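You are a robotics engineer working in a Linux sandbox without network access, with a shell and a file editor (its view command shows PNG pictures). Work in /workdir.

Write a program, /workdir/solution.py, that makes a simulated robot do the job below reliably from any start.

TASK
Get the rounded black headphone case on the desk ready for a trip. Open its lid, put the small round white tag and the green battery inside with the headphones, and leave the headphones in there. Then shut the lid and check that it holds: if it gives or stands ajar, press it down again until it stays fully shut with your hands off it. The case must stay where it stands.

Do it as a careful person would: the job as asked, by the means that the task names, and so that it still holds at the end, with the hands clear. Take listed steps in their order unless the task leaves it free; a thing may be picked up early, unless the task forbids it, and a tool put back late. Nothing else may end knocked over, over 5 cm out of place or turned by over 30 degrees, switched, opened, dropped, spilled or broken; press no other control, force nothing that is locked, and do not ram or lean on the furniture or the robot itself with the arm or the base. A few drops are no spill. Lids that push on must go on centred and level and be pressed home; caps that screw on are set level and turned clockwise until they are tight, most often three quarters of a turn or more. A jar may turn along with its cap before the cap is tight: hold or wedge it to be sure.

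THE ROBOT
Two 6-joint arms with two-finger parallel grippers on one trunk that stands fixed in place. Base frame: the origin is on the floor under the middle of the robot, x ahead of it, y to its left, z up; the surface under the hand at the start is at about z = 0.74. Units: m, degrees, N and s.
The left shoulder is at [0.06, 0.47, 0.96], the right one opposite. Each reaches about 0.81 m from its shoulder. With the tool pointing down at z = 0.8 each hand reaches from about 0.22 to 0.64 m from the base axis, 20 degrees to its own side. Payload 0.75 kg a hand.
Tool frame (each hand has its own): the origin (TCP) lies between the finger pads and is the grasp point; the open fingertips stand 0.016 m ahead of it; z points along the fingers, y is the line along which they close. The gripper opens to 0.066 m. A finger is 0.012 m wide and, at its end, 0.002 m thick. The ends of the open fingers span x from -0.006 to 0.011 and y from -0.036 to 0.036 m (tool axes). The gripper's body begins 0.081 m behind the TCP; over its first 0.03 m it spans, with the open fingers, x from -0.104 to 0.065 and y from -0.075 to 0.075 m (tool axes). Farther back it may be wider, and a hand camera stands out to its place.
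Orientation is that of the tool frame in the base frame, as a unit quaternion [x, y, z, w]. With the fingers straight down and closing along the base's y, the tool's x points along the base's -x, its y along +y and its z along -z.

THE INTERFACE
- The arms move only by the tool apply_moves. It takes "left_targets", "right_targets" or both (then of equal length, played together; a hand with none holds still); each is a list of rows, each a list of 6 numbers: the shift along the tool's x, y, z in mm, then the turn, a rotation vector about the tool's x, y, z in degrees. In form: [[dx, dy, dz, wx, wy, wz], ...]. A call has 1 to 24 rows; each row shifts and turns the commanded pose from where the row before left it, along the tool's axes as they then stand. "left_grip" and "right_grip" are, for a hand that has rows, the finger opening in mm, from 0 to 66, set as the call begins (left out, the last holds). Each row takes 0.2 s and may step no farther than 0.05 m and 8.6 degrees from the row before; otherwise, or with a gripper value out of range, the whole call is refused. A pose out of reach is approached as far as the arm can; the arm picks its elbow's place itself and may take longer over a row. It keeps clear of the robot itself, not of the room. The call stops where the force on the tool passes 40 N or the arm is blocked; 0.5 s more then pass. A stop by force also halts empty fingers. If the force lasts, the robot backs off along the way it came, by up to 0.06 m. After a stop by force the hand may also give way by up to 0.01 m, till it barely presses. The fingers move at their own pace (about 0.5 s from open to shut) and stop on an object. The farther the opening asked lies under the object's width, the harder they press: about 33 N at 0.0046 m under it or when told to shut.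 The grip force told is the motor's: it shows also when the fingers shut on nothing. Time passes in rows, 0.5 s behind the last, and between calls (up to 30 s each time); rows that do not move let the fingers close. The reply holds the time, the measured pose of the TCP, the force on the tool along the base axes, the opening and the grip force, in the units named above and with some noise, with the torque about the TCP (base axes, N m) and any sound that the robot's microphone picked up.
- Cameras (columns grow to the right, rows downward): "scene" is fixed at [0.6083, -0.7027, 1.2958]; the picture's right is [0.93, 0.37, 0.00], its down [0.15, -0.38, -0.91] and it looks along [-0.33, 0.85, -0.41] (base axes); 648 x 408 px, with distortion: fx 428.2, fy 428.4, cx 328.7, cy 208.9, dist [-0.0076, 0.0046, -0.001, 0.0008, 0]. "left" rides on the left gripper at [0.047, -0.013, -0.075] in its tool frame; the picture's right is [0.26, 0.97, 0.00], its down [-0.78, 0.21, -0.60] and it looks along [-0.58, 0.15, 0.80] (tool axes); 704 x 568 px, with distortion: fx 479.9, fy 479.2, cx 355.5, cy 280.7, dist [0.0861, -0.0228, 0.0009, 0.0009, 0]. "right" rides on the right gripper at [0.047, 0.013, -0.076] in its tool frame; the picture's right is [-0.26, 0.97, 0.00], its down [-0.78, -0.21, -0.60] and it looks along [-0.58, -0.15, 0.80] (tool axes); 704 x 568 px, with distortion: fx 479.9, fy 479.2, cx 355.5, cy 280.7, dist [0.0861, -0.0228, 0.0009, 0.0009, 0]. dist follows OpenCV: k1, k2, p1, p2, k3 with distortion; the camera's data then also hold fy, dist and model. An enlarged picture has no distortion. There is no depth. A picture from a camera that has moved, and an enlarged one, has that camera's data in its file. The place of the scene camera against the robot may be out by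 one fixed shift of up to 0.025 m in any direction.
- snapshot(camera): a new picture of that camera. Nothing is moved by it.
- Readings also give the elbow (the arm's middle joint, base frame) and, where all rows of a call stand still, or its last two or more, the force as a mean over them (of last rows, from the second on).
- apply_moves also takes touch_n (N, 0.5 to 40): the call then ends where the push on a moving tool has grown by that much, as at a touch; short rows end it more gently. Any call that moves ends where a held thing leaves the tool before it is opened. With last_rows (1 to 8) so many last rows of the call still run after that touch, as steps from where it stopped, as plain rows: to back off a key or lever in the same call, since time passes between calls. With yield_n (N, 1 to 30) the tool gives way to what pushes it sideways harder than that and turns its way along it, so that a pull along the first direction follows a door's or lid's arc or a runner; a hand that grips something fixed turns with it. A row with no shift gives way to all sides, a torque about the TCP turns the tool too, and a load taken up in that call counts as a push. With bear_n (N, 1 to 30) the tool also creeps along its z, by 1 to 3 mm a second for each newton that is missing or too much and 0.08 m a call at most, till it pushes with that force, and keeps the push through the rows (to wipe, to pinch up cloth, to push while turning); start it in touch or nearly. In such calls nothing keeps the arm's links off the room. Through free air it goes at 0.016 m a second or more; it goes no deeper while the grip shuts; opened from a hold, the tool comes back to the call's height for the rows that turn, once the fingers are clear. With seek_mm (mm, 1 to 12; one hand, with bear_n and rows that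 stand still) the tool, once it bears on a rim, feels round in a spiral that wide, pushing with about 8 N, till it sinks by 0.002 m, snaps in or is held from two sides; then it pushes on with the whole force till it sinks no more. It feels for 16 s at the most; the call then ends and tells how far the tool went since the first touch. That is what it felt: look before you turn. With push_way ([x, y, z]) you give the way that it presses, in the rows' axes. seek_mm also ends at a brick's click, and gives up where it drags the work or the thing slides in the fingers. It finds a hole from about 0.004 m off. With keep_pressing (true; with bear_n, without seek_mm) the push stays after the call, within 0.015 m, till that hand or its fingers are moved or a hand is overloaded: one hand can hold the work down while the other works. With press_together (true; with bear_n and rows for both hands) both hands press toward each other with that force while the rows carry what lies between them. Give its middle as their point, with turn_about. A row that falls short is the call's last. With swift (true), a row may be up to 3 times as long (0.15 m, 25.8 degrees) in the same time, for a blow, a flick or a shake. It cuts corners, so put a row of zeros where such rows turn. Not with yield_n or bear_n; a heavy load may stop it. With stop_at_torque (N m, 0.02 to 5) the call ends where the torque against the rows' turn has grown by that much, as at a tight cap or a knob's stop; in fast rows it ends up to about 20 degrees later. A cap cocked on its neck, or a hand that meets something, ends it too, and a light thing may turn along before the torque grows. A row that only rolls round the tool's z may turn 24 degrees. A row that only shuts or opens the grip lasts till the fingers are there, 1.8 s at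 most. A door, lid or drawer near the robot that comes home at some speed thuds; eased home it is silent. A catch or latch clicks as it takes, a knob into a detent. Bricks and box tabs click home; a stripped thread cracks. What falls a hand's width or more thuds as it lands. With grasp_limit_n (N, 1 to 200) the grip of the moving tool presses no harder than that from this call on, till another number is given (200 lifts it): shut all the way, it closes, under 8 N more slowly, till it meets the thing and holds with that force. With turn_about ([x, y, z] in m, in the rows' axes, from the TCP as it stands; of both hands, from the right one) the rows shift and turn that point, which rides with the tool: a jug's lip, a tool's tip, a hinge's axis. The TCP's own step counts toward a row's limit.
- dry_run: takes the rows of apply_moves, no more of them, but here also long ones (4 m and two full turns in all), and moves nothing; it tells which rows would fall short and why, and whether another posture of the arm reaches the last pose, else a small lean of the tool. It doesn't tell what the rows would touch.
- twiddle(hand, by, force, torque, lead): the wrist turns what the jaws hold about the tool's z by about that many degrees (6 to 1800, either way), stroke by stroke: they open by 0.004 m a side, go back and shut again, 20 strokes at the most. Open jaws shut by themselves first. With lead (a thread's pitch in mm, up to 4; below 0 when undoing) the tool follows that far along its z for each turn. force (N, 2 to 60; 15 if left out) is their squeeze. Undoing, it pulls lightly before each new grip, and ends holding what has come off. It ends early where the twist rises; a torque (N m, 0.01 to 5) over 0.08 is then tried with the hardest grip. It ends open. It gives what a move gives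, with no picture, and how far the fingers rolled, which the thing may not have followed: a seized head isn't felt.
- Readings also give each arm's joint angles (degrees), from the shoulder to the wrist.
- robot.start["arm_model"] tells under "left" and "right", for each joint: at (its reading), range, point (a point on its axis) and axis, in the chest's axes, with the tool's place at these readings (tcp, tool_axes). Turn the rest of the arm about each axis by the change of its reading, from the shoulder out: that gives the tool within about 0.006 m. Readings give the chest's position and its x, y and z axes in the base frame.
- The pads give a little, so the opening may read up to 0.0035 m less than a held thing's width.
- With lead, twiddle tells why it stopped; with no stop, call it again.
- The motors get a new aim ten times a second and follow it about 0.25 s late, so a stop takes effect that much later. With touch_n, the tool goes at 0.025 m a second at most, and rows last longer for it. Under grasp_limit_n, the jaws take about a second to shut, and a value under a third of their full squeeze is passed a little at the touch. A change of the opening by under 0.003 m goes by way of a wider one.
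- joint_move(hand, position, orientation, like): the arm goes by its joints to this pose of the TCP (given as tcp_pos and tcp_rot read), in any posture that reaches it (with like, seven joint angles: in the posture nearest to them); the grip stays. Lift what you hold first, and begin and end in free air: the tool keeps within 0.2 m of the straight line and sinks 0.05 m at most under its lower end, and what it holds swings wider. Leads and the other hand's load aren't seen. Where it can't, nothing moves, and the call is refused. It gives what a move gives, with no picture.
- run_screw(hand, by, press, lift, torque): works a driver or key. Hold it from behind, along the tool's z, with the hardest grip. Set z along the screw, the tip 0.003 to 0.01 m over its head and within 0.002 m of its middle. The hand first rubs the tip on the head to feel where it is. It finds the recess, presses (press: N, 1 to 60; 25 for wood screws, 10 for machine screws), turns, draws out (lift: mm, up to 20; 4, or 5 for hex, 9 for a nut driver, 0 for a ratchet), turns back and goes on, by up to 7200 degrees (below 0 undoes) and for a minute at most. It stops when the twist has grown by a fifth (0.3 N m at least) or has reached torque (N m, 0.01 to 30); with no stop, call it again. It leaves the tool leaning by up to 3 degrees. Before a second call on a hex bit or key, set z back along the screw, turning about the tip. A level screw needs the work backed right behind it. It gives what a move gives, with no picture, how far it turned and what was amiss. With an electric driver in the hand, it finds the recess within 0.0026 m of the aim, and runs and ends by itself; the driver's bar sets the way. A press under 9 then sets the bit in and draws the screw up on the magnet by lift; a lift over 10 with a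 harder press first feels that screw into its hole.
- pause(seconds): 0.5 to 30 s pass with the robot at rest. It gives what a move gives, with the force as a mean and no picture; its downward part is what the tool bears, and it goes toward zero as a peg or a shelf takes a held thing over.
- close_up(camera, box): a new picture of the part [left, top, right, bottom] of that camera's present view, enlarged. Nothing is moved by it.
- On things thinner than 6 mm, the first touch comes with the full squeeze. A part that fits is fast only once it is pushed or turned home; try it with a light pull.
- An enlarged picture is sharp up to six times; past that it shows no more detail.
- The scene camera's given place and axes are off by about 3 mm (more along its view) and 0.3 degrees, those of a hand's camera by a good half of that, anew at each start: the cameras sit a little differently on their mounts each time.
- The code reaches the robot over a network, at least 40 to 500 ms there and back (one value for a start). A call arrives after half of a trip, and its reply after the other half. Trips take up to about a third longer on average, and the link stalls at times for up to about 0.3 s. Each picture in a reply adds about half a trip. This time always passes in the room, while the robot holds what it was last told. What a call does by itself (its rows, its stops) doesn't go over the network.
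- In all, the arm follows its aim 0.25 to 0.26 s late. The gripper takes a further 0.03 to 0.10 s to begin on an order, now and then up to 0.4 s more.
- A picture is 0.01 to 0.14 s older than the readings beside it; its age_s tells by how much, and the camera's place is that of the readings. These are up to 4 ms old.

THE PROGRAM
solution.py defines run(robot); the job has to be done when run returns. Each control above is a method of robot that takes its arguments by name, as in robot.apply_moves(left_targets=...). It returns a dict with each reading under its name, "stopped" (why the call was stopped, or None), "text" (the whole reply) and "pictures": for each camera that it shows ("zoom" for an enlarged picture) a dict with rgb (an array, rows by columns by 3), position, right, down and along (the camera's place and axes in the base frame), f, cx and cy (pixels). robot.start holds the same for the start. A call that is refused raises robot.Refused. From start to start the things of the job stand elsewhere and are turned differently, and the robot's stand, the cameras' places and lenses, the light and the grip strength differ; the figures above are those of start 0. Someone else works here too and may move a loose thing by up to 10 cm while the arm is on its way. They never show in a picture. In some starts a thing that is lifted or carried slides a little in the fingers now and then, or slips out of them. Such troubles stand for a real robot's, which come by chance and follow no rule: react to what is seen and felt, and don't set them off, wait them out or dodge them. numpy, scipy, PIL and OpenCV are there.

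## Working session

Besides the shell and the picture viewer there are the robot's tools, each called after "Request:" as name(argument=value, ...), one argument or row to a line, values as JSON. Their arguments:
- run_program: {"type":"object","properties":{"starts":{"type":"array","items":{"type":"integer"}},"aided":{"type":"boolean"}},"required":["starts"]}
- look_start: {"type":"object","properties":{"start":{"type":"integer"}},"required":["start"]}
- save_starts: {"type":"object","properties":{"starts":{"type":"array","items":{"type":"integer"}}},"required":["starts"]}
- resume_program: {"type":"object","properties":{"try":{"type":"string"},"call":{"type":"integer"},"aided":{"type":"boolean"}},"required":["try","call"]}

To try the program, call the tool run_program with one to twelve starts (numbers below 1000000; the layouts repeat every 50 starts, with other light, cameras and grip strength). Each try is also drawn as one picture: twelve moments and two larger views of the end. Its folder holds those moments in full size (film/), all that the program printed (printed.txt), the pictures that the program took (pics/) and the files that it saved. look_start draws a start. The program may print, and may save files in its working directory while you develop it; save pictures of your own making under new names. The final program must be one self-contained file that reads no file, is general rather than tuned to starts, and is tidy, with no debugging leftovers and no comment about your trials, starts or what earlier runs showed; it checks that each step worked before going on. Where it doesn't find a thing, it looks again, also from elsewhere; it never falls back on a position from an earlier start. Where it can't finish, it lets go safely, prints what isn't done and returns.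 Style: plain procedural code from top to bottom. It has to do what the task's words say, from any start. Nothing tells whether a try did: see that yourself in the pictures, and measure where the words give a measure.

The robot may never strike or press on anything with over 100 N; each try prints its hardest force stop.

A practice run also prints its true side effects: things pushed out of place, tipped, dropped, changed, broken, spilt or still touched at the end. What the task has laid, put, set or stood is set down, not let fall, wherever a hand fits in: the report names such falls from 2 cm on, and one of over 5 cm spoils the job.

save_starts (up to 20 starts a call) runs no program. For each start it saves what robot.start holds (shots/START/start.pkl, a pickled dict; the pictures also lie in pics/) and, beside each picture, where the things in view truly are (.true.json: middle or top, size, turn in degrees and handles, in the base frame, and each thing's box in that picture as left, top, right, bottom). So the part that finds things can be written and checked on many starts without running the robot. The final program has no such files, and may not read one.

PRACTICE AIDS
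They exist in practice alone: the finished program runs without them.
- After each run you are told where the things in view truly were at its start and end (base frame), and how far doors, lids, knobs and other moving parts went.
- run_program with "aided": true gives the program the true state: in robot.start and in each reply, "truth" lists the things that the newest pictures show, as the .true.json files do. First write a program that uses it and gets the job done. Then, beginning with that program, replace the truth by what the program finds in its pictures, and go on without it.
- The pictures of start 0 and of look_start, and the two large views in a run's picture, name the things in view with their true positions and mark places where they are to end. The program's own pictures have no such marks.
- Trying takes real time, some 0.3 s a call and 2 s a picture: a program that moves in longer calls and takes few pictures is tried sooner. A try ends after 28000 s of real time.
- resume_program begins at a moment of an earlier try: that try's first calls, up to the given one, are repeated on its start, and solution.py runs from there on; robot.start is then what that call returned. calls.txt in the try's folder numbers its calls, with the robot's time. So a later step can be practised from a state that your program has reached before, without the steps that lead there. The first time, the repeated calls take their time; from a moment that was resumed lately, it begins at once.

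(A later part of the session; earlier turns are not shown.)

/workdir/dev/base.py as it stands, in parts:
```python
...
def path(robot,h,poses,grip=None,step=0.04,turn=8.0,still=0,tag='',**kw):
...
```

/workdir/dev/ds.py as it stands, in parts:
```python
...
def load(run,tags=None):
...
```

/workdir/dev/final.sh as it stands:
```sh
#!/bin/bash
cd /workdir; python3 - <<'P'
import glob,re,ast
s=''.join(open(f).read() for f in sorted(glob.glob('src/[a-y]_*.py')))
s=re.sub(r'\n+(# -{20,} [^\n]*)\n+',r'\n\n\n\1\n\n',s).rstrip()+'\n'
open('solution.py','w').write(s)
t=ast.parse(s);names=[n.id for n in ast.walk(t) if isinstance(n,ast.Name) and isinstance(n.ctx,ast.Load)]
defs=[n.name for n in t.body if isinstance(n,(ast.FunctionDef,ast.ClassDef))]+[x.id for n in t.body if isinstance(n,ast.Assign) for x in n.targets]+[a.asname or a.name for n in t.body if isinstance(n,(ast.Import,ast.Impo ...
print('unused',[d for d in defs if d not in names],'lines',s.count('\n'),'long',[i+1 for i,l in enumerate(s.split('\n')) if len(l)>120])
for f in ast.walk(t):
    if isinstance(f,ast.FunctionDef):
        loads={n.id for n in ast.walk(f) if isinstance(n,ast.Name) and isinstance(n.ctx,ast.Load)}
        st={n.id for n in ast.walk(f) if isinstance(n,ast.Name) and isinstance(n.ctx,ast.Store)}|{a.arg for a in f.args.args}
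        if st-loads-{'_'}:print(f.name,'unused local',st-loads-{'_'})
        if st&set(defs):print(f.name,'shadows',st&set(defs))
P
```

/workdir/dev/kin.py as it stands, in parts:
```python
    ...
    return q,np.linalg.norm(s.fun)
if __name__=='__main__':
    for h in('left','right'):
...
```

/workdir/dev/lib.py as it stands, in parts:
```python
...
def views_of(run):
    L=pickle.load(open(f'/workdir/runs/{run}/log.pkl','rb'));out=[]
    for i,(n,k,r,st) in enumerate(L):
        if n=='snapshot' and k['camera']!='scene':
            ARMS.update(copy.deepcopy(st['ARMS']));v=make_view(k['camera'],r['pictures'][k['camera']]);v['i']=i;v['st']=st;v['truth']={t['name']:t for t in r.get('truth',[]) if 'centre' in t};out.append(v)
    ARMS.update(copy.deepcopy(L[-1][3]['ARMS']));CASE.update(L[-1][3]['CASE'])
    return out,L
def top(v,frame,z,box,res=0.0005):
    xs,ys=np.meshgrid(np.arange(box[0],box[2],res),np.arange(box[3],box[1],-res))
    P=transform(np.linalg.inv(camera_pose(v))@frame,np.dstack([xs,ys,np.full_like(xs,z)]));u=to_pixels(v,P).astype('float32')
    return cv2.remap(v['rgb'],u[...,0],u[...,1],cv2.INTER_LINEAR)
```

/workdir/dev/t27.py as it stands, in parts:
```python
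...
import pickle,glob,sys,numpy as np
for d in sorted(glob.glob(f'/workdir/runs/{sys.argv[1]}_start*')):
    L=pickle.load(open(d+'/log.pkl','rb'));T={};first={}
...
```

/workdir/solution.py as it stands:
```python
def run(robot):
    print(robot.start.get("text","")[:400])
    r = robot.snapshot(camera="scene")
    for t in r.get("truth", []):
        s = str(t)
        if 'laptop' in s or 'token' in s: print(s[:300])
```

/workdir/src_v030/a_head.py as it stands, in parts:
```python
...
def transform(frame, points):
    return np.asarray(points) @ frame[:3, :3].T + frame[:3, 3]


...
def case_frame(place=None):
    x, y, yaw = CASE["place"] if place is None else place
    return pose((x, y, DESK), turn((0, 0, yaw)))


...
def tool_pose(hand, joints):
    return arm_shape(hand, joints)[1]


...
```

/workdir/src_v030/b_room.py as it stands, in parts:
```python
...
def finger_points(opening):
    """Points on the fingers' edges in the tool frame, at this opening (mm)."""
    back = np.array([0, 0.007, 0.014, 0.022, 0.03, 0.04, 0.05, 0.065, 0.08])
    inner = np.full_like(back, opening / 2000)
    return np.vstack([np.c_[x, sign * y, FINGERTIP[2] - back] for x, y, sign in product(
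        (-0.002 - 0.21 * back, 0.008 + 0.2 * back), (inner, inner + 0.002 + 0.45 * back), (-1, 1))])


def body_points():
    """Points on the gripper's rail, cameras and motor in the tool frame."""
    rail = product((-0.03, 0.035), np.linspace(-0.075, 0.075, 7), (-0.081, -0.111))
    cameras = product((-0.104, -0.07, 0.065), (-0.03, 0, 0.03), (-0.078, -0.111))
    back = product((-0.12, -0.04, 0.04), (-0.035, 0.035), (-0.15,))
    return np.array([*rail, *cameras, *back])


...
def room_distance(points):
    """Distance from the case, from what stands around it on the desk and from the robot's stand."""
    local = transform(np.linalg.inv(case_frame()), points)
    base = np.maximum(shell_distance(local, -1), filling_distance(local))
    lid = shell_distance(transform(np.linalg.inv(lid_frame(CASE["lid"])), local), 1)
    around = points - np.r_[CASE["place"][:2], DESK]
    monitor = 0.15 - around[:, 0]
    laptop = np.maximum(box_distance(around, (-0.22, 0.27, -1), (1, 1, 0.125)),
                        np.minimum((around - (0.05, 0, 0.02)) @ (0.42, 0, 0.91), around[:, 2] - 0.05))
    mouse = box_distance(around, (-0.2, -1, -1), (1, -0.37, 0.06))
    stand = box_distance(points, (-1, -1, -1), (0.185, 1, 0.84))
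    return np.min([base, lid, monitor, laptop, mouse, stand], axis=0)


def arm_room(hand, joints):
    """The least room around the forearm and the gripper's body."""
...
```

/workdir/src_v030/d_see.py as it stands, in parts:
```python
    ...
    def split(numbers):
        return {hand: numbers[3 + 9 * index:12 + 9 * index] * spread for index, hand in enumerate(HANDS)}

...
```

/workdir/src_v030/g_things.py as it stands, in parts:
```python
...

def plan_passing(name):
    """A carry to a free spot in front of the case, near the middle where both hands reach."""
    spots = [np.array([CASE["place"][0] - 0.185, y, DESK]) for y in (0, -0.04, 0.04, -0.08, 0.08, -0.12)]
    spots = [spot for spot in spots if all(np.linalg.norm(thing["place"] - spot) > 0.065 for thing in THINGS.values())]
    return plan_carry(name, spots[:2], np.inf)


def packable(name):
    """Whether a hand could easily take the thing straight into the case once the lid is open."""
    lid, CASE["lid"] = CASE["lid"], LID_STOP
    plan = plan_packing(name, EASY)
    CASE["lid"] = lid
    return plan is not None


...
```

View /tmp/m.png

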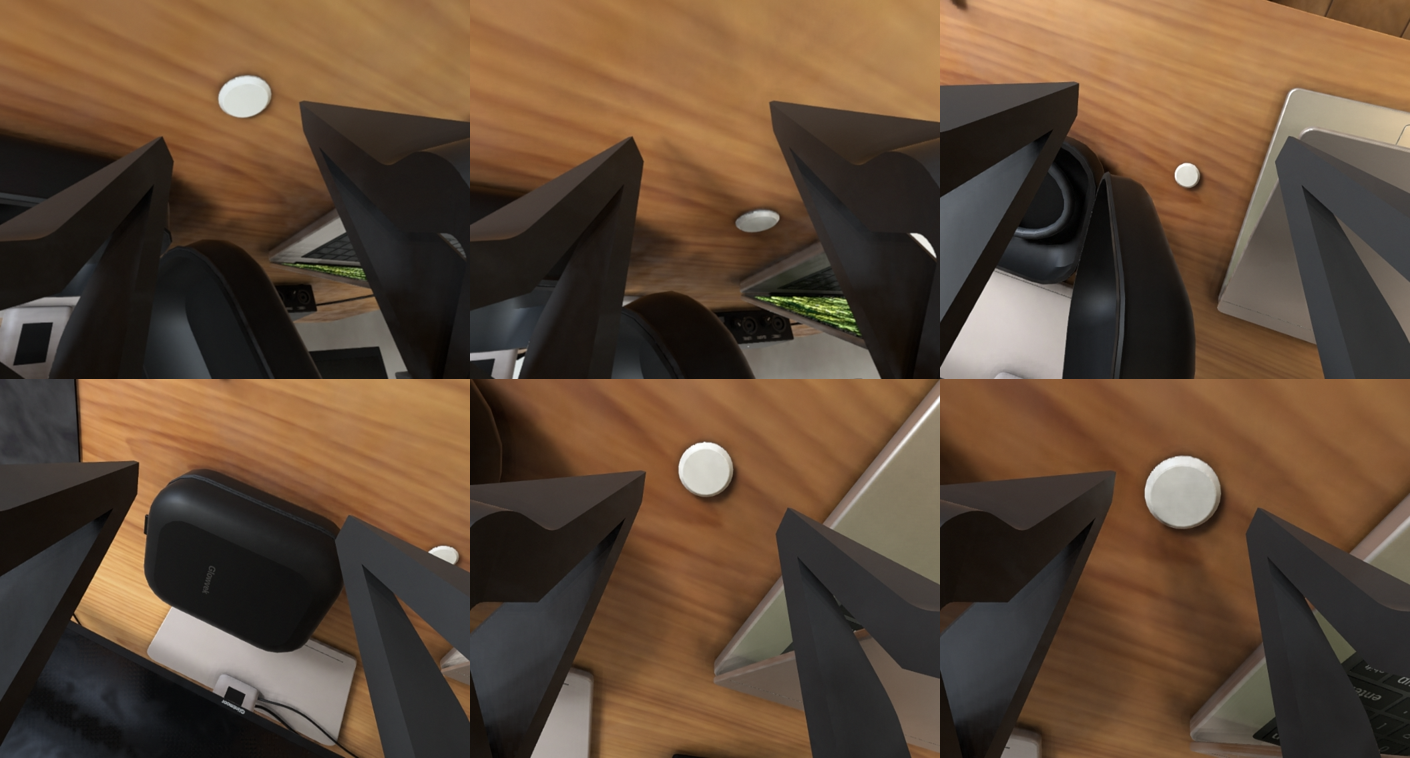

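Request:
resume_program(
  try="031_start34",
  call=125,
  aided=true,
)

```text
start 34: the program ran to its end; ended at 247 s after 1 calls; force stops 0; side effects: none; picture: runs/037_start34/film.png
truly, at the start (base frame, m): headphone case lid middle [0.561, -0.031, 0.816], turned to -0.0 degrees (shut 0.0, open 115.0); plastic token middle [0.415, 0.079, 0.742], turned -142.0 degrees; rechargeable battery middle [0.363, -0.132, 0.747], turned -69.0 degrees
truly, at the end (base frame, m): headphone case lid middle [0.56, -0.032, 0.816], turned to -0.0 degrees (shut 0.0, open 115.0); plastic token middle [0.48, 0.155, 0.742], turned -160.0 degrees; rechargeable battery middle [0.363, -0.132, 0.747], turned -69.0 degrees; laptop enter key middle [0.525, 0.287, 0.751], slid to -0.0 (shut 0.0, open 0.001); headphone case middle [0.558, -0.031, 0.763], turned -1.0 degrees; laptop middle [0.478, 0.404, 0.746], turned 8.0 degrees; laptop trackpad middle [0.412, 0.4, 0.751], slid to -0.0 (shut 0.0, open 0.001); laptop lid middle [0.489, 0.405, 0.804], turned to 23.6 degrees (shut 0.0, open 130.0); phantom power switch middle [0.741, 0.297, 0.754], slid to -0.0 (shut 0.0, open 0.012); interface line knob middle [0.733, 0.316, 0.76], turned to 100.0 degrees (shut 0.0, open 270.0); interface gain knob middle [0.721, 0.36, 0.76], turned to 0.0 degrees (shut 0.0, open 270.0); interface output knob middle [0.775, 0.312, 0.791], turned to 170.0 degrees (shut 0.0, open 270.0); drum volume knob middle [0.381, -0.536, 0.804], turned to 180.0 degrees (shut 0.0, open 270.0); audio interface middle [0.782, 0.35, 0.762], turned -76.0 degrees; drum power switch middle [0.371, -0.569, 0.797], slid to 0.0 (shut 0.0, open 0.016); monitor stand middle [0.783, 0.032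, 0.925], turned -89.0 degrees
truly, parts that move: headphone case lid turns from 0 (shut) to 115 (open) degrees: -0 at the start, -0 to 115 on the way, -0 at the end; laptop lid turns from 0 (shut) to 130 (open) degrees: 24.4 at the start, 23.6 to 24.4 on the way, 23.6 at the end; laptop trackpad slides from 0 (shut) to 1 (open) mm: -0 at the start, -0 to -0 on the way, -0 at the end; laptop enter key slides from 0 (shut) to 1 (open) mm: -0 at the start, -0 to -0 on the way, -0 at the end; curved monitor turns from -3 (shut) to 14 (open) degrees: 0 at the start, 0 to 0 on the way, 0 at the end; monitor input button slides from 0 (shut) to 2 (open) mm: -0 at the start, -0 to -0 on the way, -0 at the end; monitor power button slides from 0 (shut) to 2 (open) mm: -0 at the start, -0 to -0 on the way, -0 at the end; drum swing knob turns from 0 (shut) to 270 (open) degrees: 90 at the start, 90 to 90 on the way, 90 at the end
time_s: 246.9
left_tcp_pos: [0.4783, 0.151, 0.7552]
left_tcp_rot: [-0.136, 0.99, -0.018, 0.013]
left_force: [-19.9, 14.6, 12.8]
left_wrist_torque: [0.12, 0.27, -0.02]
left_finger_gap: 0.0443
left_gripper_force: 0.2
left_joint angles: [37.2, 48.3, 0.0, 73.9, 0.5, 55.3, 52.5]
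left_elbow: [0.2728, 0.312, 1.1177]
right_tcp_pos: [0.2639, -0.3098, 1.0588]
right_tcp_rot: [0.0, 1.0, 0.007, 0.024]
right_fo
{'name': 'plastic token', 'centre': [0.48, 0.155, 0.742], 'size': [0.027, 0.027, 0.005], 'yaw': -160.0, 'tilt': 0, 'foot_top_z': [0.74, 0.745]}
{'name': 'laptop enter key', 'centre': [0.525, 0.287, 0.751], 'handles': [[0.525, 0.287, 0.752]], 'moves': 'slides', 'axis': [0.0, 0.0, -1.0], 'now': -0.0, 'shut_open': [0.0, 0.001]}
{'name': 'laptop', 'centre': [0.478, 0.404, 0.746], 'size': [0.012, 0.248, 0.356], 'yaw': 8.0, 'tilt': 90, 'foot_top_z': [0.74, 0.751]}
{'name': 'laptop trackpad', 'centre': [0.412, 0.4, 0.751], 'handles': [[0.412, 0.4, 0.752]], 'moves': 'slides', 'axis': [0.0, 0.0, -1.0], 'now': -0.0, 'shut_open': [0.0, 0.001]}
{'name': 'laptop lid', 'centre': [0.489, 0.405, 0.804], 'handles': [[0.38, 0.398, 0.852]], 'moves': 'turns', 'axis': [-0.07, 1.0, 0.0], 'pivot': [0.599, 0.412, 0.753], 'now': 23.6, 'shut_open': [0.0, 130.0]}
```

```bash
cd /workdir/dev; cat lib.py vw.py; ls; cat ../runs/035_start34/trace.txt | head -60
```

```text
import pickle,json,glob,time,copy
exec(''.join(open(f).read() for f in sorted(glob.glob('/workdir/src/[a-y]_*.py'))))
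np.set_printoptions(precision=3,suppress=True,linewidth=200)
def views_of(run):
    L=pickle.load(open(f'/workdir/runs/{run}/log.pkl','rb'));out=[]
    for i,(n,k,r,st) in enumerate(L):
        if n=='snapshot' and k['camera']!='scene':
            ARMS.update(copy.deepcopy(st['ARMS']));v=make_view(k['camera'],r['pictures'][k['camera']]);v['i']=i;v['st']=st;v['truth']={t['name']:t for t in r.get('truth',[]) if 'centre' in t};out.append(v)
    ARMS.update(copy.deepcopy(L[-1][3]['ARMS']));CASE.update(L[-1][3]['CASE'])
    return out,L
def top(v,frame,z,box,res=0.0005):
    xs,ys=np.meshgrid(np.arange(box[0],box[2],res),np.arange(box[3],box[1],-res))
    P=transform(np.linalg.inv(camera_pose(v))@frame,np.dstack([xs,ys,np.full_like(xs,z)]));u=to_pixels(v,P).astype('float32')
    return cv2.remap(v['rgb'],u[...,0],u[...,1],cv2.INTER_LINEAR)
exec(open('/workdir/dev/lib.py').read())
import sys
V,L=views_of(sys.argv[1]);idx=list(map(int,sys.argv[2:]));ims=[]
for v in V:
    if v['i'] in idx:
        im=v['rgb'].copy();cv2.putText(im,str(v['i']),(20,40),0,1,(255,255,0),2);ims.append(im)
c=3 if len(ims)!=4 else 2
while len(ims)%c:ims.append(0*im)
M=np.vstack([np.hstack(ims[i:i+c]) for i in range(0,len(ims),c)])
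cv2.imwrite('/tmp/m.png',cv2.resize(M,None,fx=.7,fy=.7,interpolation=cv2.INTER_AREA)[...,::-1])
print([v['i'] for v in V])
ba.pkl
base.py
ds.py
e1.py
e2.py
e3.py
e4.py
e5.py
e6.py
e7.py
e8.py
err.py
f1.py
f2.py
f3.py
f4.py
f5.py
f6.py
f7.py
fake.py
final.sh
fing.py
fk.py
kin.py
layouts.pkl
lib.py
mk.sh
mont.py
pl.py
plans0.pkl
plans1.pkl
pr.sh
t1.py
t10.py
t11.py
t12.py
t13.py
t14.py
t15.py
t16.py
t17.py
t18.py
t19.py
t2.py
t20.py
t21.py
t22.py
t23.py
t24.py
t25.py
t26.py
t27.py
t28.py
t29.py
t3.py
t4.py
t5.py
t6.py
t7.py
t8.py
t9.py
tr.sh
vis.py
vw.py
x1.py
x2.py
x3.py
x4.py
x5.py
x6.py
x7.py
x7b.py
#32 solve_calibration [0.2 0.3 0.2 0.4 0.3 0.4 0.4 0.3 0.2] [551.8 -28.    0.3]
#32 solve_calibration [0.2 0.3 0.2 0.4 0.3 0.4 0.4 0.3 0.2] [551.8 -27.9   0.3]
#32 plan_carry tag [-146  106] right tilt 24>33 to [ 1 29]
#32 plan_carry battery [-206 -106] right tilt 12>32 to [ 3 29]
#37 look_at_case l [551.6 -27.9   0.1  -0.3]
#52 look_at_case l [549.  -28.8   0.4  26.1]
#66 look_at_case l [550.9 -29.   -0.9 115. ]
#66 plan_carry tag [-145  107] right tilt 24>33 to [ 1 29]
#74 follow_thing [-1.1  1. ]
#79 follow_thing [0.9 0.8]
#82 grip 0.0254 tip z -1.8
#82 pick True 0.0254
#93 grip 0.0343 tip z 3.5
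#99 locate tag (array([ 0, 25]), np.True_)
#99 carry (array([ 0, 25]), np.True_)
#99 plan_carry battery [-205 -105] right tilt 12>30 to [ 2 29]
#108 follow_thing None
#109 pick False 0.0319
#114 locate battery (array([-197, -103]), np.False_)
#114 carry (array([-197, -103]), np.False_)
#114 plan_carry battery [-197 -103] right tilt 12>30 to [ 2 29]
#120 follow_thing [0.2 1.6]
#128 follow_thing [0.3 0.9]
#131 grip 0.0128 tip z -0.0
#131 pick True 0.0128
#140 grip 0.0215 tip z 10.9
#142 grip 0.0355 tip z 7.4
#148 locate battery (array([-1, 21]), np.True_)
#148 carry (array([-1, 21]), np.True_)
#152 look_at_case l [551.  -29.1  -0.8 115. ]
  [call 163 lower_lid withdraw glide  heard: click ]
#168 look_at_case l [550.9 -30.5  -1.2  -0.1]
#183 look_at_case l [555.7 -28.4   0.2   0.9]
#190 look_at_case r [554.8 -29.9   0.2   0.6]
```

```bash
cd /workdir/dev; cat > t30.py <<'EOF'
exec(open('/workdir/dev/lib.py').read())
V,L=views_of('035_start34')
print(CASE, ARMS['left']['offset'])
ims=[]
for v in V:
    if v['hand']=='left' and v['i']<40:
        CASE.update(v['st']['CASE']) if False else None
        CASE['place']=np.array([0.5518,-0.0279,0.3])
        im=top(v,case_frame(),0.011,(-0.3,0.05,0.15,0.45),0.001)
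        for y in (0.25,0.27): cv2.line(im,(0,int((0.45-y)*1000)),(450,int((0.45-y)*1000)),(255,0,0),1)
        cv2.putText(im,str(v['i']),(20,40),0,1,(255,255,0),2)
        ims.append(im)
while len(ims)%3: ims.append(0*im)
cv2.imwrite('/tmp/m.png',np.vstack([np.hstack(ims[i:i+3]) for i in range(0,len(ims),3)])[...,::-1])
CASE['lid']=0
q=np.array([37.2, 48.3, 73.9, 0.5, 55.3, 52.5])+ARMS['left']['offset']
T=tool_pose('left',q);print(T)
B=transform(T,body_points())-np.r_[CASE['place'][:2],DESK];print(B[np.argsort(-B[:,1])[:12]])
F=transform(T,finger_points(45))-np.r_[CASE['place'][:2],DESK];print(F[np.argsort(-F[:,1])[:4]])
print(arm_room('left',q))
EOF
python3 t30.py
```

```text
{'lid': np.float64(0.6189030406398505), 'place': array([ 0.555, -0.03 ,  0.166])} [ 0.081 -0.027 -0.131 -0.725  3.297 -0.276]
[[-0.967 -0.256 -0.007  0.471]
 [-0.256  0.967  0.009  0.158]
 [ 0.004  0.011 -1.     0.756]
 [ 0.     0.     0.     1.   ]]
[[-0.071  0.265  0.098]
 [-0.07   0.265  0.128]
 [ 0.027  0.249  0.166]
 [-0.133  0.249  0.098]
 [-0.133  0.248  0.128]
 [-0.064  0.241  0.097]
 [-0.064  0.241  0.127]
 [ 0.012  0.241  0.094]
 [ 0.013  0.241  0.127]
 [-0.02   0.232  0.094]
 [-0.02   0.232  0.127]
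 [-0.05   0.229  0.166]]
[[-0.078  0.249  0.081]
 [-0.079  0.241  0.066]
 [-0.119  0.238  0.081]
 [-0.081  0.234  0.051]]
0.020109305496327896
```

View /tmp/m.png

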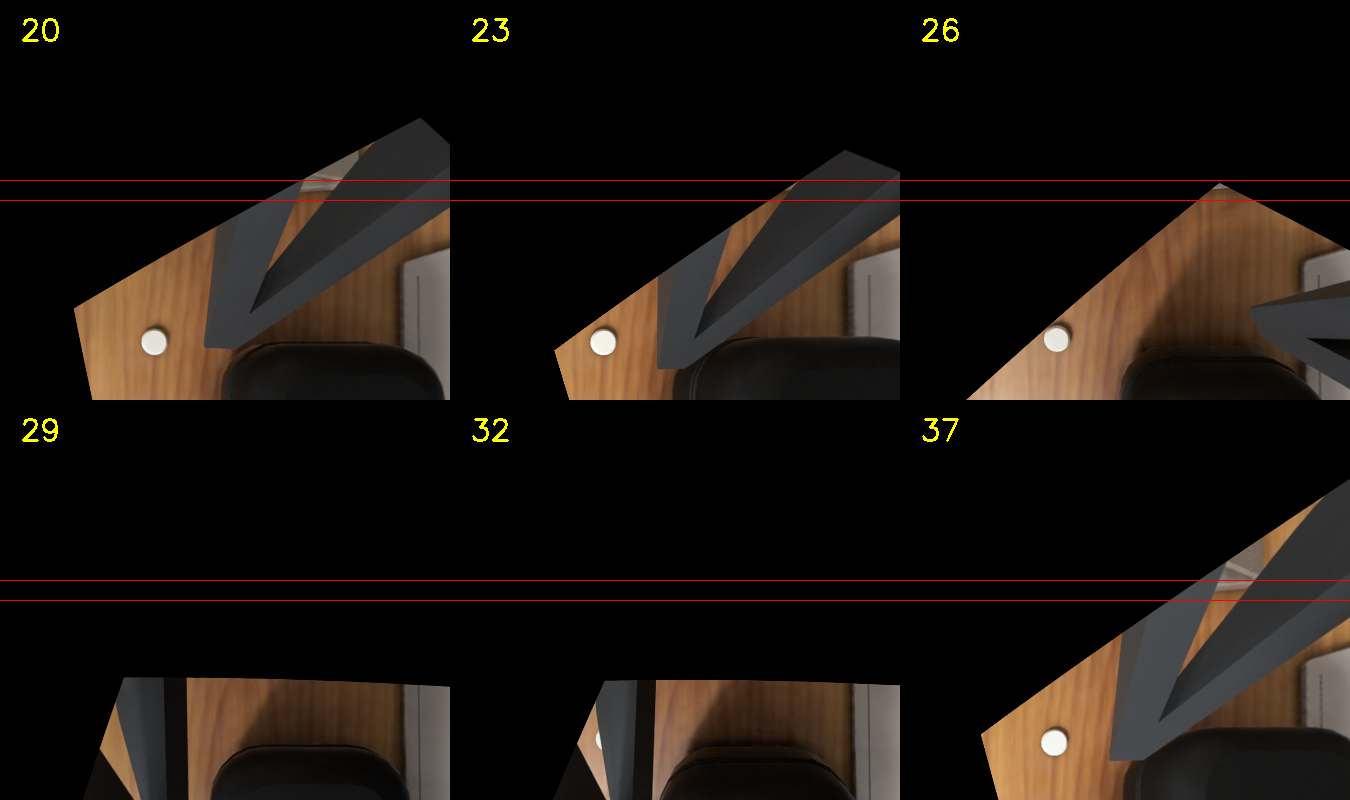

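```bash
cd /workdir; cat src/f_lid.py; cat dev/pl.py; for f in 20 21 22 23 24 25 26 29; do echo "--- t$f"; head -c 700 dev/t$f.py; done
```

```text
# ---------------------------------------------------------------- the lid

def arc(first, last):
    return np.linspace(first, last, int(abs(last - first) / 6) + 2)


def pinch_pose(angle, shift=(0, 0, 0)):
    """The tool's pose with a fingertip on each side of the tab."""
    on_tab = tip_pose(np.array([0, -0.1135, TAB_HEIGHT - 0.001]), pointing(90, 20))
    return case_frame() @ shifted(lid_frame(angle) @ on_tab, shift)


def finger_track(hand, spot, stations, directions):
    """Poses for shut fingers that follow a spot of the lid, in an early direction that suits the arm.

    A station is a lid angle and how far the fingertips reach beyond the spot; a direction is a heading and a pitch.
    """
    options = []
    for rank, direction in enumerate(directions):
        axes = pointing(*direction)
        track = [case_frame() @ tip_pose(transform(lid_frame(angle), spot) + beyond * axes[:, 2], axes)
                 for angle, beyond in stations]
        postures = [joints_for(hand, tool) for tool in track]
        if all(joints is not None for joints in postures):
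            options.append((max(map(strain, postures)) + 0.15 * rank, track))
    if not options:
        raise Unfinished(f"the {hand} hand cannot reach the lid")
    return min(options, key=lambda option: option[0])[1]


def approach(robot, hand, tool, opening):
    """Bring a hand through free space to where it starts its work on the lid."""
    grip(robot, hand, opening)
    if not any(travel(robot, hand, joints_for(hand, tool)) for _ in range(2)):
        raise Unfinished(f"the {hand} hand found no way to the lid")


def release_tab(robot):
    grip(robot, "right", OPEN)
    glide(robot, "right", [shifted(tool_now("right"), (0, -0.05, 0.01))])
    rest(robot, "right")


def lift_lid(robot):
    """Pinch the tab with the right hand and lift the lid out of its catch. Returns whether it holds it up."""
    approach(robot, "right", pinch_pose(0, (0, -0.06, 0.04)), 44)
    measure_case(robot, ["left"], [CASE["lid"]])
    angle = max(CASE["lid"], 0)
    glide(robot, "right", [pinch_pose(angle, (0, -0.04, 0.03)), pinch_pose(angle, (0, -0.02, 0))])
    settle(robot, "right", pinch_pose(angle, (0, -0.02, 0)), 0.002)
    glide(robot, "right", [pinch_pose(angle)], step=0.004)
    settle(robot, "right", pinch_pose(angle))
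    if abs(grip(robot, "right", 0) - 2 * TAB_HALF_WIDTH) < 0.005:
        rising = [pinch_pose(angle, (-0.002, -0.002, 0)) for angle in arc(14, 26)]
        glide(robot, "right", [pinch_pose(8, (0, -0.005, 0))], step=0.014)
        glide(robot, "right", rising)
        settle(robot, "right", rising[-1], 0.0015)
        state = look_at_case(robot, "left", [26])
        if state is not None and state[3] > 21:
            CASE.update(place=state[:3], lid=state[3])
            return True
        glide(robot, "right", [pinch_pose(angle) for angle in arc(20, 1)])
    release_tab(robot)
    return False


def swing_lid_open(robot):
    """Put the left fingers under the raised lid and tip it over to its stop."""
    stations = [(CASE["lid"], -0.035), *product(arc(CASE["lid"], 109), [0.025]), (109, -0.035)]
    track = finger_track("left", (-HALF_SIZE[0], -0.02, SEAM - 0.035), stations,
                         product((-22, -28, -34, -40), (24, 30)))
    approach(robot, "left", track[0], 0)
    settle(robot, "left", track[0], 0.003)
    glide(robot, "left", track[1:2])
    if ARMS["right"]["opening"] == 0:
        release_tab(robot)
    glide(robot, "left", track[2:-1])
    withdraw(robot, "left", 0.06)
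    CASE["lid"] = LID_STOP
    grip(robot, "left", OPEN)


def open_lid(robot):
    for _ in range(4):
        if CASE["lid"] > 21 or lift_lid(robot):
            swing_lid_open(robot)
        measure_case(robot, HANDS, [CASE["lid"]])
        if CASE["lid"] > LID_STOP - 8:
            return
    raise Unfinished("the lid could not be opened")


def lower_lid(robot):
    """Push the lid over with the left fingers and let it down on the right ones."""
    behind = CASE["lid"] + 7
    pushing = finger_track("left", (-0.04, -0.075, HEIGHT + 0.008),
                           [(behind, -0.05), *product(arc(behind, 52), [0]), (52, -0.05)],
                           product((-40, -50, -30, -60), (45, 35, 55)))
    catching = finger_track("right", (-0.01, -HALF_SIZE[1], SEAM - 0.014),
                            [*((angle, 0.01 + 0.018 * angle / 47) for angle in arc(47, 6)), (6, -0.04)],
                            product((65, 55, 45), (18, 24, 30)))
    approach(robot, "right", catching[0], 0)
    approach(robot, "left", pushing[0], 0)
    glide(robot, "left", pushing[1:-1], step=0.009)
    withdraw(robot, "left", 0.05)
    CASE["lid"] = 47
    grip(robot, "left", OPEN)
    rest(robot, "left")
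    glide(robot, "right", catching[1:-1])
    withdraw(robot, "right", 0.05)
    CASE["lid"] = 0
    grip(robot, "right", OPEN)


def press_lid(robot, depth):
    """Press on the lid above its catch, aiming so deep under its top, on a slant that offsets the wrist's give."""
    def over_lid(height):
        place = np.array([0.2 * height, 0.15 * height - 0.065, HEIGHT + height])
        return case_frame() @ tip_pose(place, pointing(50, 60))

    approach(robot, "right", over_lid(0.05), 0)
    glide(robot, "right", [over_lid(0.02), over_lid(-depth)], step=0.005)
    glide(robot, "right", [over_lid(0.05)])
    grip(robot, "right", OPEN)


def lid_gives(robot):
    """Lift the tab a little on shut fingertips, and see whether the lid comes up without the base."""
    def at_tab(back, height):
        return case_frame() @ tip_pose(np.array([0, -0.11 - back, TAB_HEIGHT + height]), pointing(90, 23))

    way_in = [at_tab(0.053, 0.02), at_tab(0.028, -0.018), at_tab(0.006, -0.018)]
    lifting = at_tab(0, -0.006)  # toward the hinge as well, as a straight pull can spring a sound catch
    approach(robot, "right", way_in[0], 0)
    glide(robot, "right", way_in[1:], step=0.006)
    glide(robot, "right", [lifting], step=0.003)
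    settle(robot, "right", lifting, 0.002)
    state = look_at_case(robot, "left", [0], may_tilt=True)
    glide(robot, "right", way_in[::-1], step=0.004)
    grip(robot, "right", OPEN)
    return state is None or state[3] > 1.5


def shut_lid(robot):
    """Shut the lid, try whether it holds, and press it again until it stays shut with the hands off it."""
    measure_case(robot, HANDS, [CASE["lid"]])
    for attempt in range(5):
        if CASE["lid"] > 45:
            lower_lid(robot)
            measure_case(robot, HANDS, [0])
        if CASE["lid"] <= 45:
            press_lid(robot, 0.006 + 0.004 * attempt)
            gives = attempt < 2 and lid_gives(robot)  # more tugs would walk the case off its place
            robot.pause(seconds=3)
            measure_case(robot, HANDS[::-1], [0])
            if not gives and CASE["lid"] < 0.8:
                return
    raise Unfinished("the lid does not stay shut")
import pickle,sys
L=pickle.load(open(f'/workdir/runs/{sys.argv[1]}/log.pkl','rb'))
for i in map(int,sys.argv[2:]):
    n,k,r,st=L[i];print(i,n,st['stack'][-5:],{a:(len(b) if isinstance(b,list) else b) for a,b in k.items()});print('\n'.join(l for l in r['text'].split('\n') if not l.startswith(('chest','left_elb','right_elb','left_wrist','right_wrist'))))
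--- t20
# all views with truth: patches near the true battery, their measures
exec(open('/workdir/dev/lib.py').read())
import sys,os
rows=[]
runs=sorted(d for d in os.listdir('/workdir/runs') if os.path.exists(f'/workdir/runs/{d}/log.pkl') and d[:3]>='012')
def work(run):
    rows=[]
    try: V,L=views_of(run)
    except Exception as e: return rows
    last=L[-1][3]['ARMS']
    for v in V:
        st=v['st'];t=[t for n,t in v['truth'].items() if 'batt' in n]
        if not t or 'place' not in st['CASE']: continue
        ARMS.update(copy.deepcopy(last));CASE.update(st['CASE'])
        c=np.array(t[0]['centre']);yaw=t[0]['yaw']+90
        if c[2]<0.7: continue
        cam=camera_pose(v);ax=np.array([--- t21
exec(open('/workdir/dev/lib.py').read())
import sys
V,L=views_of('025_start53')
ims=[]
for v in V:
    if v['i'] in (139,147,161,169,187,203):
        st=v['st'];ARMS.update(copy.deepcopy(st['ARMS']));CASE.update(st['CASE'])
        im=v['rgb'].copy()
        for o,w in coloured_patches(v,'battery'):
            P=on_level(v,o,0.007);r=cv2.minAreaRect(np.float32(1000*P[:,:2]));ray=P.mean(0)-camera_pose(v)[:3,3]
            print(v['i'],w,np.round(r[1],1),'smear',(7*np.linalg.norm(ray[:2])/abs(ray[2])).round(1),cv2.contourArea(o))
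            cv2.polylines(im,[o],True,(255,0,255),1)
        ims.append(im[:280,220:480])
cv2.imwrite('/tmp/m.png',np.hstack(ims)[...,::-1])
--- t22
src=''.join(open(f).read() for f in sorted(__import__('glob').glob('/workdir/src/[a-y]_*.py')))
exec(open('/workdir/dev/lib.py').read())
import sys,os
runs=sorted(d for d in os.listdir('/workdir/runs') if os.path.exists(f'/workdir/runs/{d}/log.pkl') and d[:3]>='012')
g=open('/workdir/src/g_things.py').read();g=g[:g.index('def note_things')]
old='masks = [cv2.morphologyEx(np.uint8(mask), cv2.MORPH_CLOSE, np.ones((5, 5), np.uint8))]'
def variant(ks,L=0.044):
    s=g.replace(old,f'masks = [cv2.morphologyEx(np.uint8(mask), cv2.MORPH_CLOSE, np.ones((k, k), np.uint8)) for k in {ks}]').replace('0.044',str(L))
    return s
VAR=[variant((5,)),variant((5,25)),variant((35,),0.048),variant((5,35),0.048)--- t23
import pickle,numpy as np
R=pickle.load(open('/tmp/bat.pkl','rb'))
for k in range(len(R[0]['res'])):
    print('variant',k)
    for nm,sel in (('pick',lambda r:'follow_thing' in r['stack'] or 'pick' in r['stack']),('other',lambda r:'pick' not in r['stack'] and not r.get('ins')),('inside',lambda r:r.get('ins') and 'locate' in r['stack'])):
        S=[r for r in R if r['c'] is not None and r['vis'] and sel(r)]
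        E=np.array([[ (r['res'][k]['place']-r['c'])@r['ax']*1e3, np.cross(r['ax'],r['res'][k]['place']-r['c'])[2]*1e3,(r['res'][k]['heading']-r['yaw']+90)%180-90] for r in S if r['res'][k]])
        print('  ',nm,len(S),'seen',len(E),'rms',np.sqrt((E**2).mean(0)).round(1),'max',np.abs(E)--- t24
exec(open('/workdir/dev/lib.py').read())
import sys,os
runs=sorted(d for d in os.listdir('/workdir/runs') if os.path.exists(f'/workdir/runs/{d}/log.pkl') and d[:3]>=sys.argv[1])
def work(run):
    rows=[]
    try: V,L=views_of(run)
    except Exception as e: return rows
    last=L[-1][3]['ARMS']
    for v in V:
      for name,key in (('tag','token'),):
        st=v['st'];t=[t for n,t in v['truth'].items() if key in n]
        if 'place' not in st['CASE']: continue
        ARMS.update(copy.deepcopy(last));CASE.update(st['CASE']);THINGS.clear();THINGS.update(copy.deepcopy(st.get('THINGS',{})))
        row=dict(run=run,i=v['i'],name=name,stack=st['stack'],c=None,vis=False,res=spot_thing(v,name)--- t25
exec(open('/workdir/dev/lib.py').read())
R=pickle.load(open('/tmp/things.pkl','rb'));ims=[]
for r in R:
    if r['res'] and r['c'] is not None and np.linalg.norm((r['res']['place']-r['c'])[:2])>0.025:
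        V,L=views_of(r['run']);v=[v for v in V if v['i']==r['i']][0]
        px=to_pixels(v,transform(np.linalg.inv(camera_pose(v)),[r['res']['place']]))[0];im=v['rgb'].copy();cv2.circle(im,tuple(np.int32(px)),30,(255,0,255),2);ims.append(im);print(r['run'],r['res'],r['c'],r['stack'][-4:])
cv2.imwrite('/tmp/m.png',cv2.resize(np.hstack(ims),None,fx=.7,fy=.7)[...,::-1])
print([(r['run'],r['i'],r['stack'][-4:-2]) for r in R if r['c'] is not None and r['vis'] and r['ins'] and not r['res'] and 'loca--- t26
exec(open('/workdir/dev/lib.py').read())
R=pickle.load(open('/tmp/things.pkl','rb'))
def work(run):
    V,L=views_of(run);out=[]
    for r in R:
        if r['run']==run and r['res'] and r['c'] is not None:
            v=[v for v in V if v['i']==r['i']][0]
            p=r['res']['place']+(0,0,0.012*r['res']['inside'])
            px=to_pixels(v,transform(np.linalg.inv(camera_pose(v)),[p]))[0]
            rgb=np.median(cv2.getRectSubPix(v['rgb'],(7,7),tuple(map(float,px))).reshape(-1,3),axis=0)
            ray=p-camera_pose(v)[:3,3]
            out.append((np.linalg.norm((p-r['c'])[:2])>0.025,bool(r['res']['inside']),*rgb,np.linalg.norm(ray[:2])/abs(ray[2]),*(p[:2]-CASE['place'][:2])*1e3,p[0]--- t29
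exec(open('/workdir/dev/lib.py').read())
import sys,os
runs=sorted(d for d in os.listdir('/workdir/runs') if os.path.exists(f'/workdir/runs/{d}/log.pkl') and sys.argv[1]<=d[:3]<=sys.argv[2])
def work(run):
    L=pickle.load(open(f'/workdir/runs/{run}/log.pkl','rb'));out=[];tr=[]
    for i,(n,k,r,st) in enumerate(L[:-1]):
        if not(st and 'lid_gives' in st['stack']):continue
        if n=='apply_moves' and 'right_targets' in k and ('glide' in st['stack'] or 'settle' in st['stack']):
            ARMS.update(copy.deepcopy(L[i+1][3]['ARMS']));CASE.update(st['CASE'])
            tr.append((transform(np.linalg.inv(case_frame())@tool_now('right'),FINGERTIP)-(0,-0.113,TAB_HEIGHT))*1e3)
        
```

```bash
cd /workdir/dev; nproc; cat > t31.py <<'EOF'
import sys,glob
src=''.join(open(f).read() for f in sorted(glob.glob('/workdir/src/[a-y]_*.py')))
from multiprocessing import Pool
import numpy as np
def work(a):
    edge,case,name,head,x,y=a
    G={};exec(src.replace('(-0.22, 0.27, -1)',f'(-0.22, {edge}, -1)'),G)
    for h in G['HANDS']: G['ARMS'][h]={"offset": np.zeros(6), "mount": np.zeros(3), "bias": np.zeros(6),"opening": 66, "load": [], "missed": []}
    G['CASE'].update(place=np.array([*case,0.]),lid=0)
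    G['THINGS'][name]=dict(place=np.array([case[0]+x,case[1]+y,0.74+G['SIZES'][name][2]/2]),heading=head,inside=False)
    if G['packable'](name): return 'P'
    return 'p' if G['plan_passing'](name) else '.'
xs=np.arange(-0.24,0.03,0.03);ys=np.arange(0.235,0.12,-0.02)
if __name__=='__main__':
  with Pool(4) as P:
    for case in ((0.56,-0.03),(0.51,0.02)):
      for name,head in (('tag',0),):
        out={}
        for edge in (0.27,0.25):
            out[edge]=np.array(P.map(work,[(edge,case,name,head,x,y) for y in ys for x in xs])).reshape(len(ys),-1)
        print(case,name,head,'x',xs.round(2))
        for i,y in enumerate(ys): print(round(y,3),' '.join(out[0.27][i]),'  |  ',' '.join(out[0.25][i]))
EOF
time OMP_NUM_THREADS=1 python3 t31.py; python3 -c "
import pickle,numpy as np
d=pickle.load(open('/workdir/dev/layouts.pkl','rb'));print(type(d),len(d));print(d[0] if isinstance(d,list) else list(d.items())[0])"
```

```text
2
(0.56, -0.03) tag 0 x [-0.24 -0.21 -0.18 -0.15 -0.12 -0.09 -0.06 -0.03  0.    0.03]
0.235 p p p p p p p p p p   |   p p p p . p p . . .
0.215 p p p p p p p p p p   |   p p p p p p p p p p
0.195 p p p p p p p p p p   |   p p p p p p p p p p
0.175 P p p p p p p p p p   |   p p p p p p p p p p
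0.155 P P p p p p p p p p   |   P P p p p p p p p p
0.135 P P P p p p p p p p   |   P P P p p p p p p p
(0.51, 0.02) tag 0 x [-0.24 -0.21 -0.18 -0.15 -0.12 -0.09 -0.06 -0.03  0.    0.03]
0.235 p P P p p p p p p p   |   . p p p . p p p p p
0.215 P P P p p p p p p p   |   p P P p p p p p p p
0.195 P P P P p p p p p p   |   P P P p p p p p p p
0.175 P P P P P p p p p p   |   P P P P p p p p p p
0.155 P P P P P p p p p p   |   P P P P P p p p p p
0.135 P P P P P p p p p p   |   P P P P P p p p p p
<class 'list'> 30
(0, array([ 0.51, -0.03]), array([0.272, 0.057]), array([ 0.323, -0.023]), -52.0)
real	7m9.345s
user	13m53.705s
sys	0m0.718s
```

```bash
cd /workdir; sed -i 's/(-0.22, 0.27, -1)/(-0.22, 0.25, -1)/' src/b_room.py; dev/final.sh; diff <(cat src_v030/[a-y]_*.py) <(cat src/[a-y]_*.py); cat > dev/t32.py <<'EOF'
# montage of the last open-case view and the end view per try
import sys,glob,cv2,numpy as np,os
ims=[]
for d in sorted(glob.glob(f'/workdir/runs/{sys.argv[1]}_start*')):
    best=None
    for f in sorted(glob.glob(d+'/pics/*_[lr]*.png')):
        im=cv2.imread(f);b,g,r=np.moveaxis(im.astype(float),2,0)
        m=((g>1.2*r+6)&(g>1.1*b+6)).astype('uint8')
        n,lab,st,ce=cv2.connectedComponentsWithStats(m)
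        for s,c in zip(st[1:],ce[1:]):
            x,y=map(int,c)
            if 120<s[4]<3000 and np.median(im[max(y-60,0):y+60,max(x-60,0):x+60,2])<75 and 130<y<480 and 150<x<560: best=(f,x,y)
    if best:
        f,x,y=best;im=cv2.copyMakeBorder(cv2.imread(f),150,150,150,150,0)[y:y+300,x:x+300].copy()
    else: im=np.zeros((300,300,3),'uint8');f=''
    cv2.putText(im,d.split('start')[1]+' '+os.path.basename(f)[:-4],(5,22),0,0.7,(0,255,255),2)
    e=cv2.imread(sorted(glob.glob(d+'/film/*.png'))[-1]);h,w=e.shape[:2]
    e=cv2.resize(e[int(h*0.52):,int(w*0.42):int(w*0.88)],(300,200))
    ims.append(np.vstack([im,e]))
while len(ims)%5: ims.append(0*ims[0])
cv2.imwrite('/tmp/m.png',np.vstack([np.hstack(ims[i:i+5]) for i in range(0,len(ims),5)]))
EOF
python3 dev/t32.py 031
```

```text
unused ['run'] lines 1267 long []
236c236
<     laptop = np.maximum(box_distance(around, (-0.22, 0.27, -1), (1, 1, 0.125)),
---
>     laptop = np.maximum(box_distance(around, (-0.22, 0.25, -1), (1, 1, 0.125)),
```

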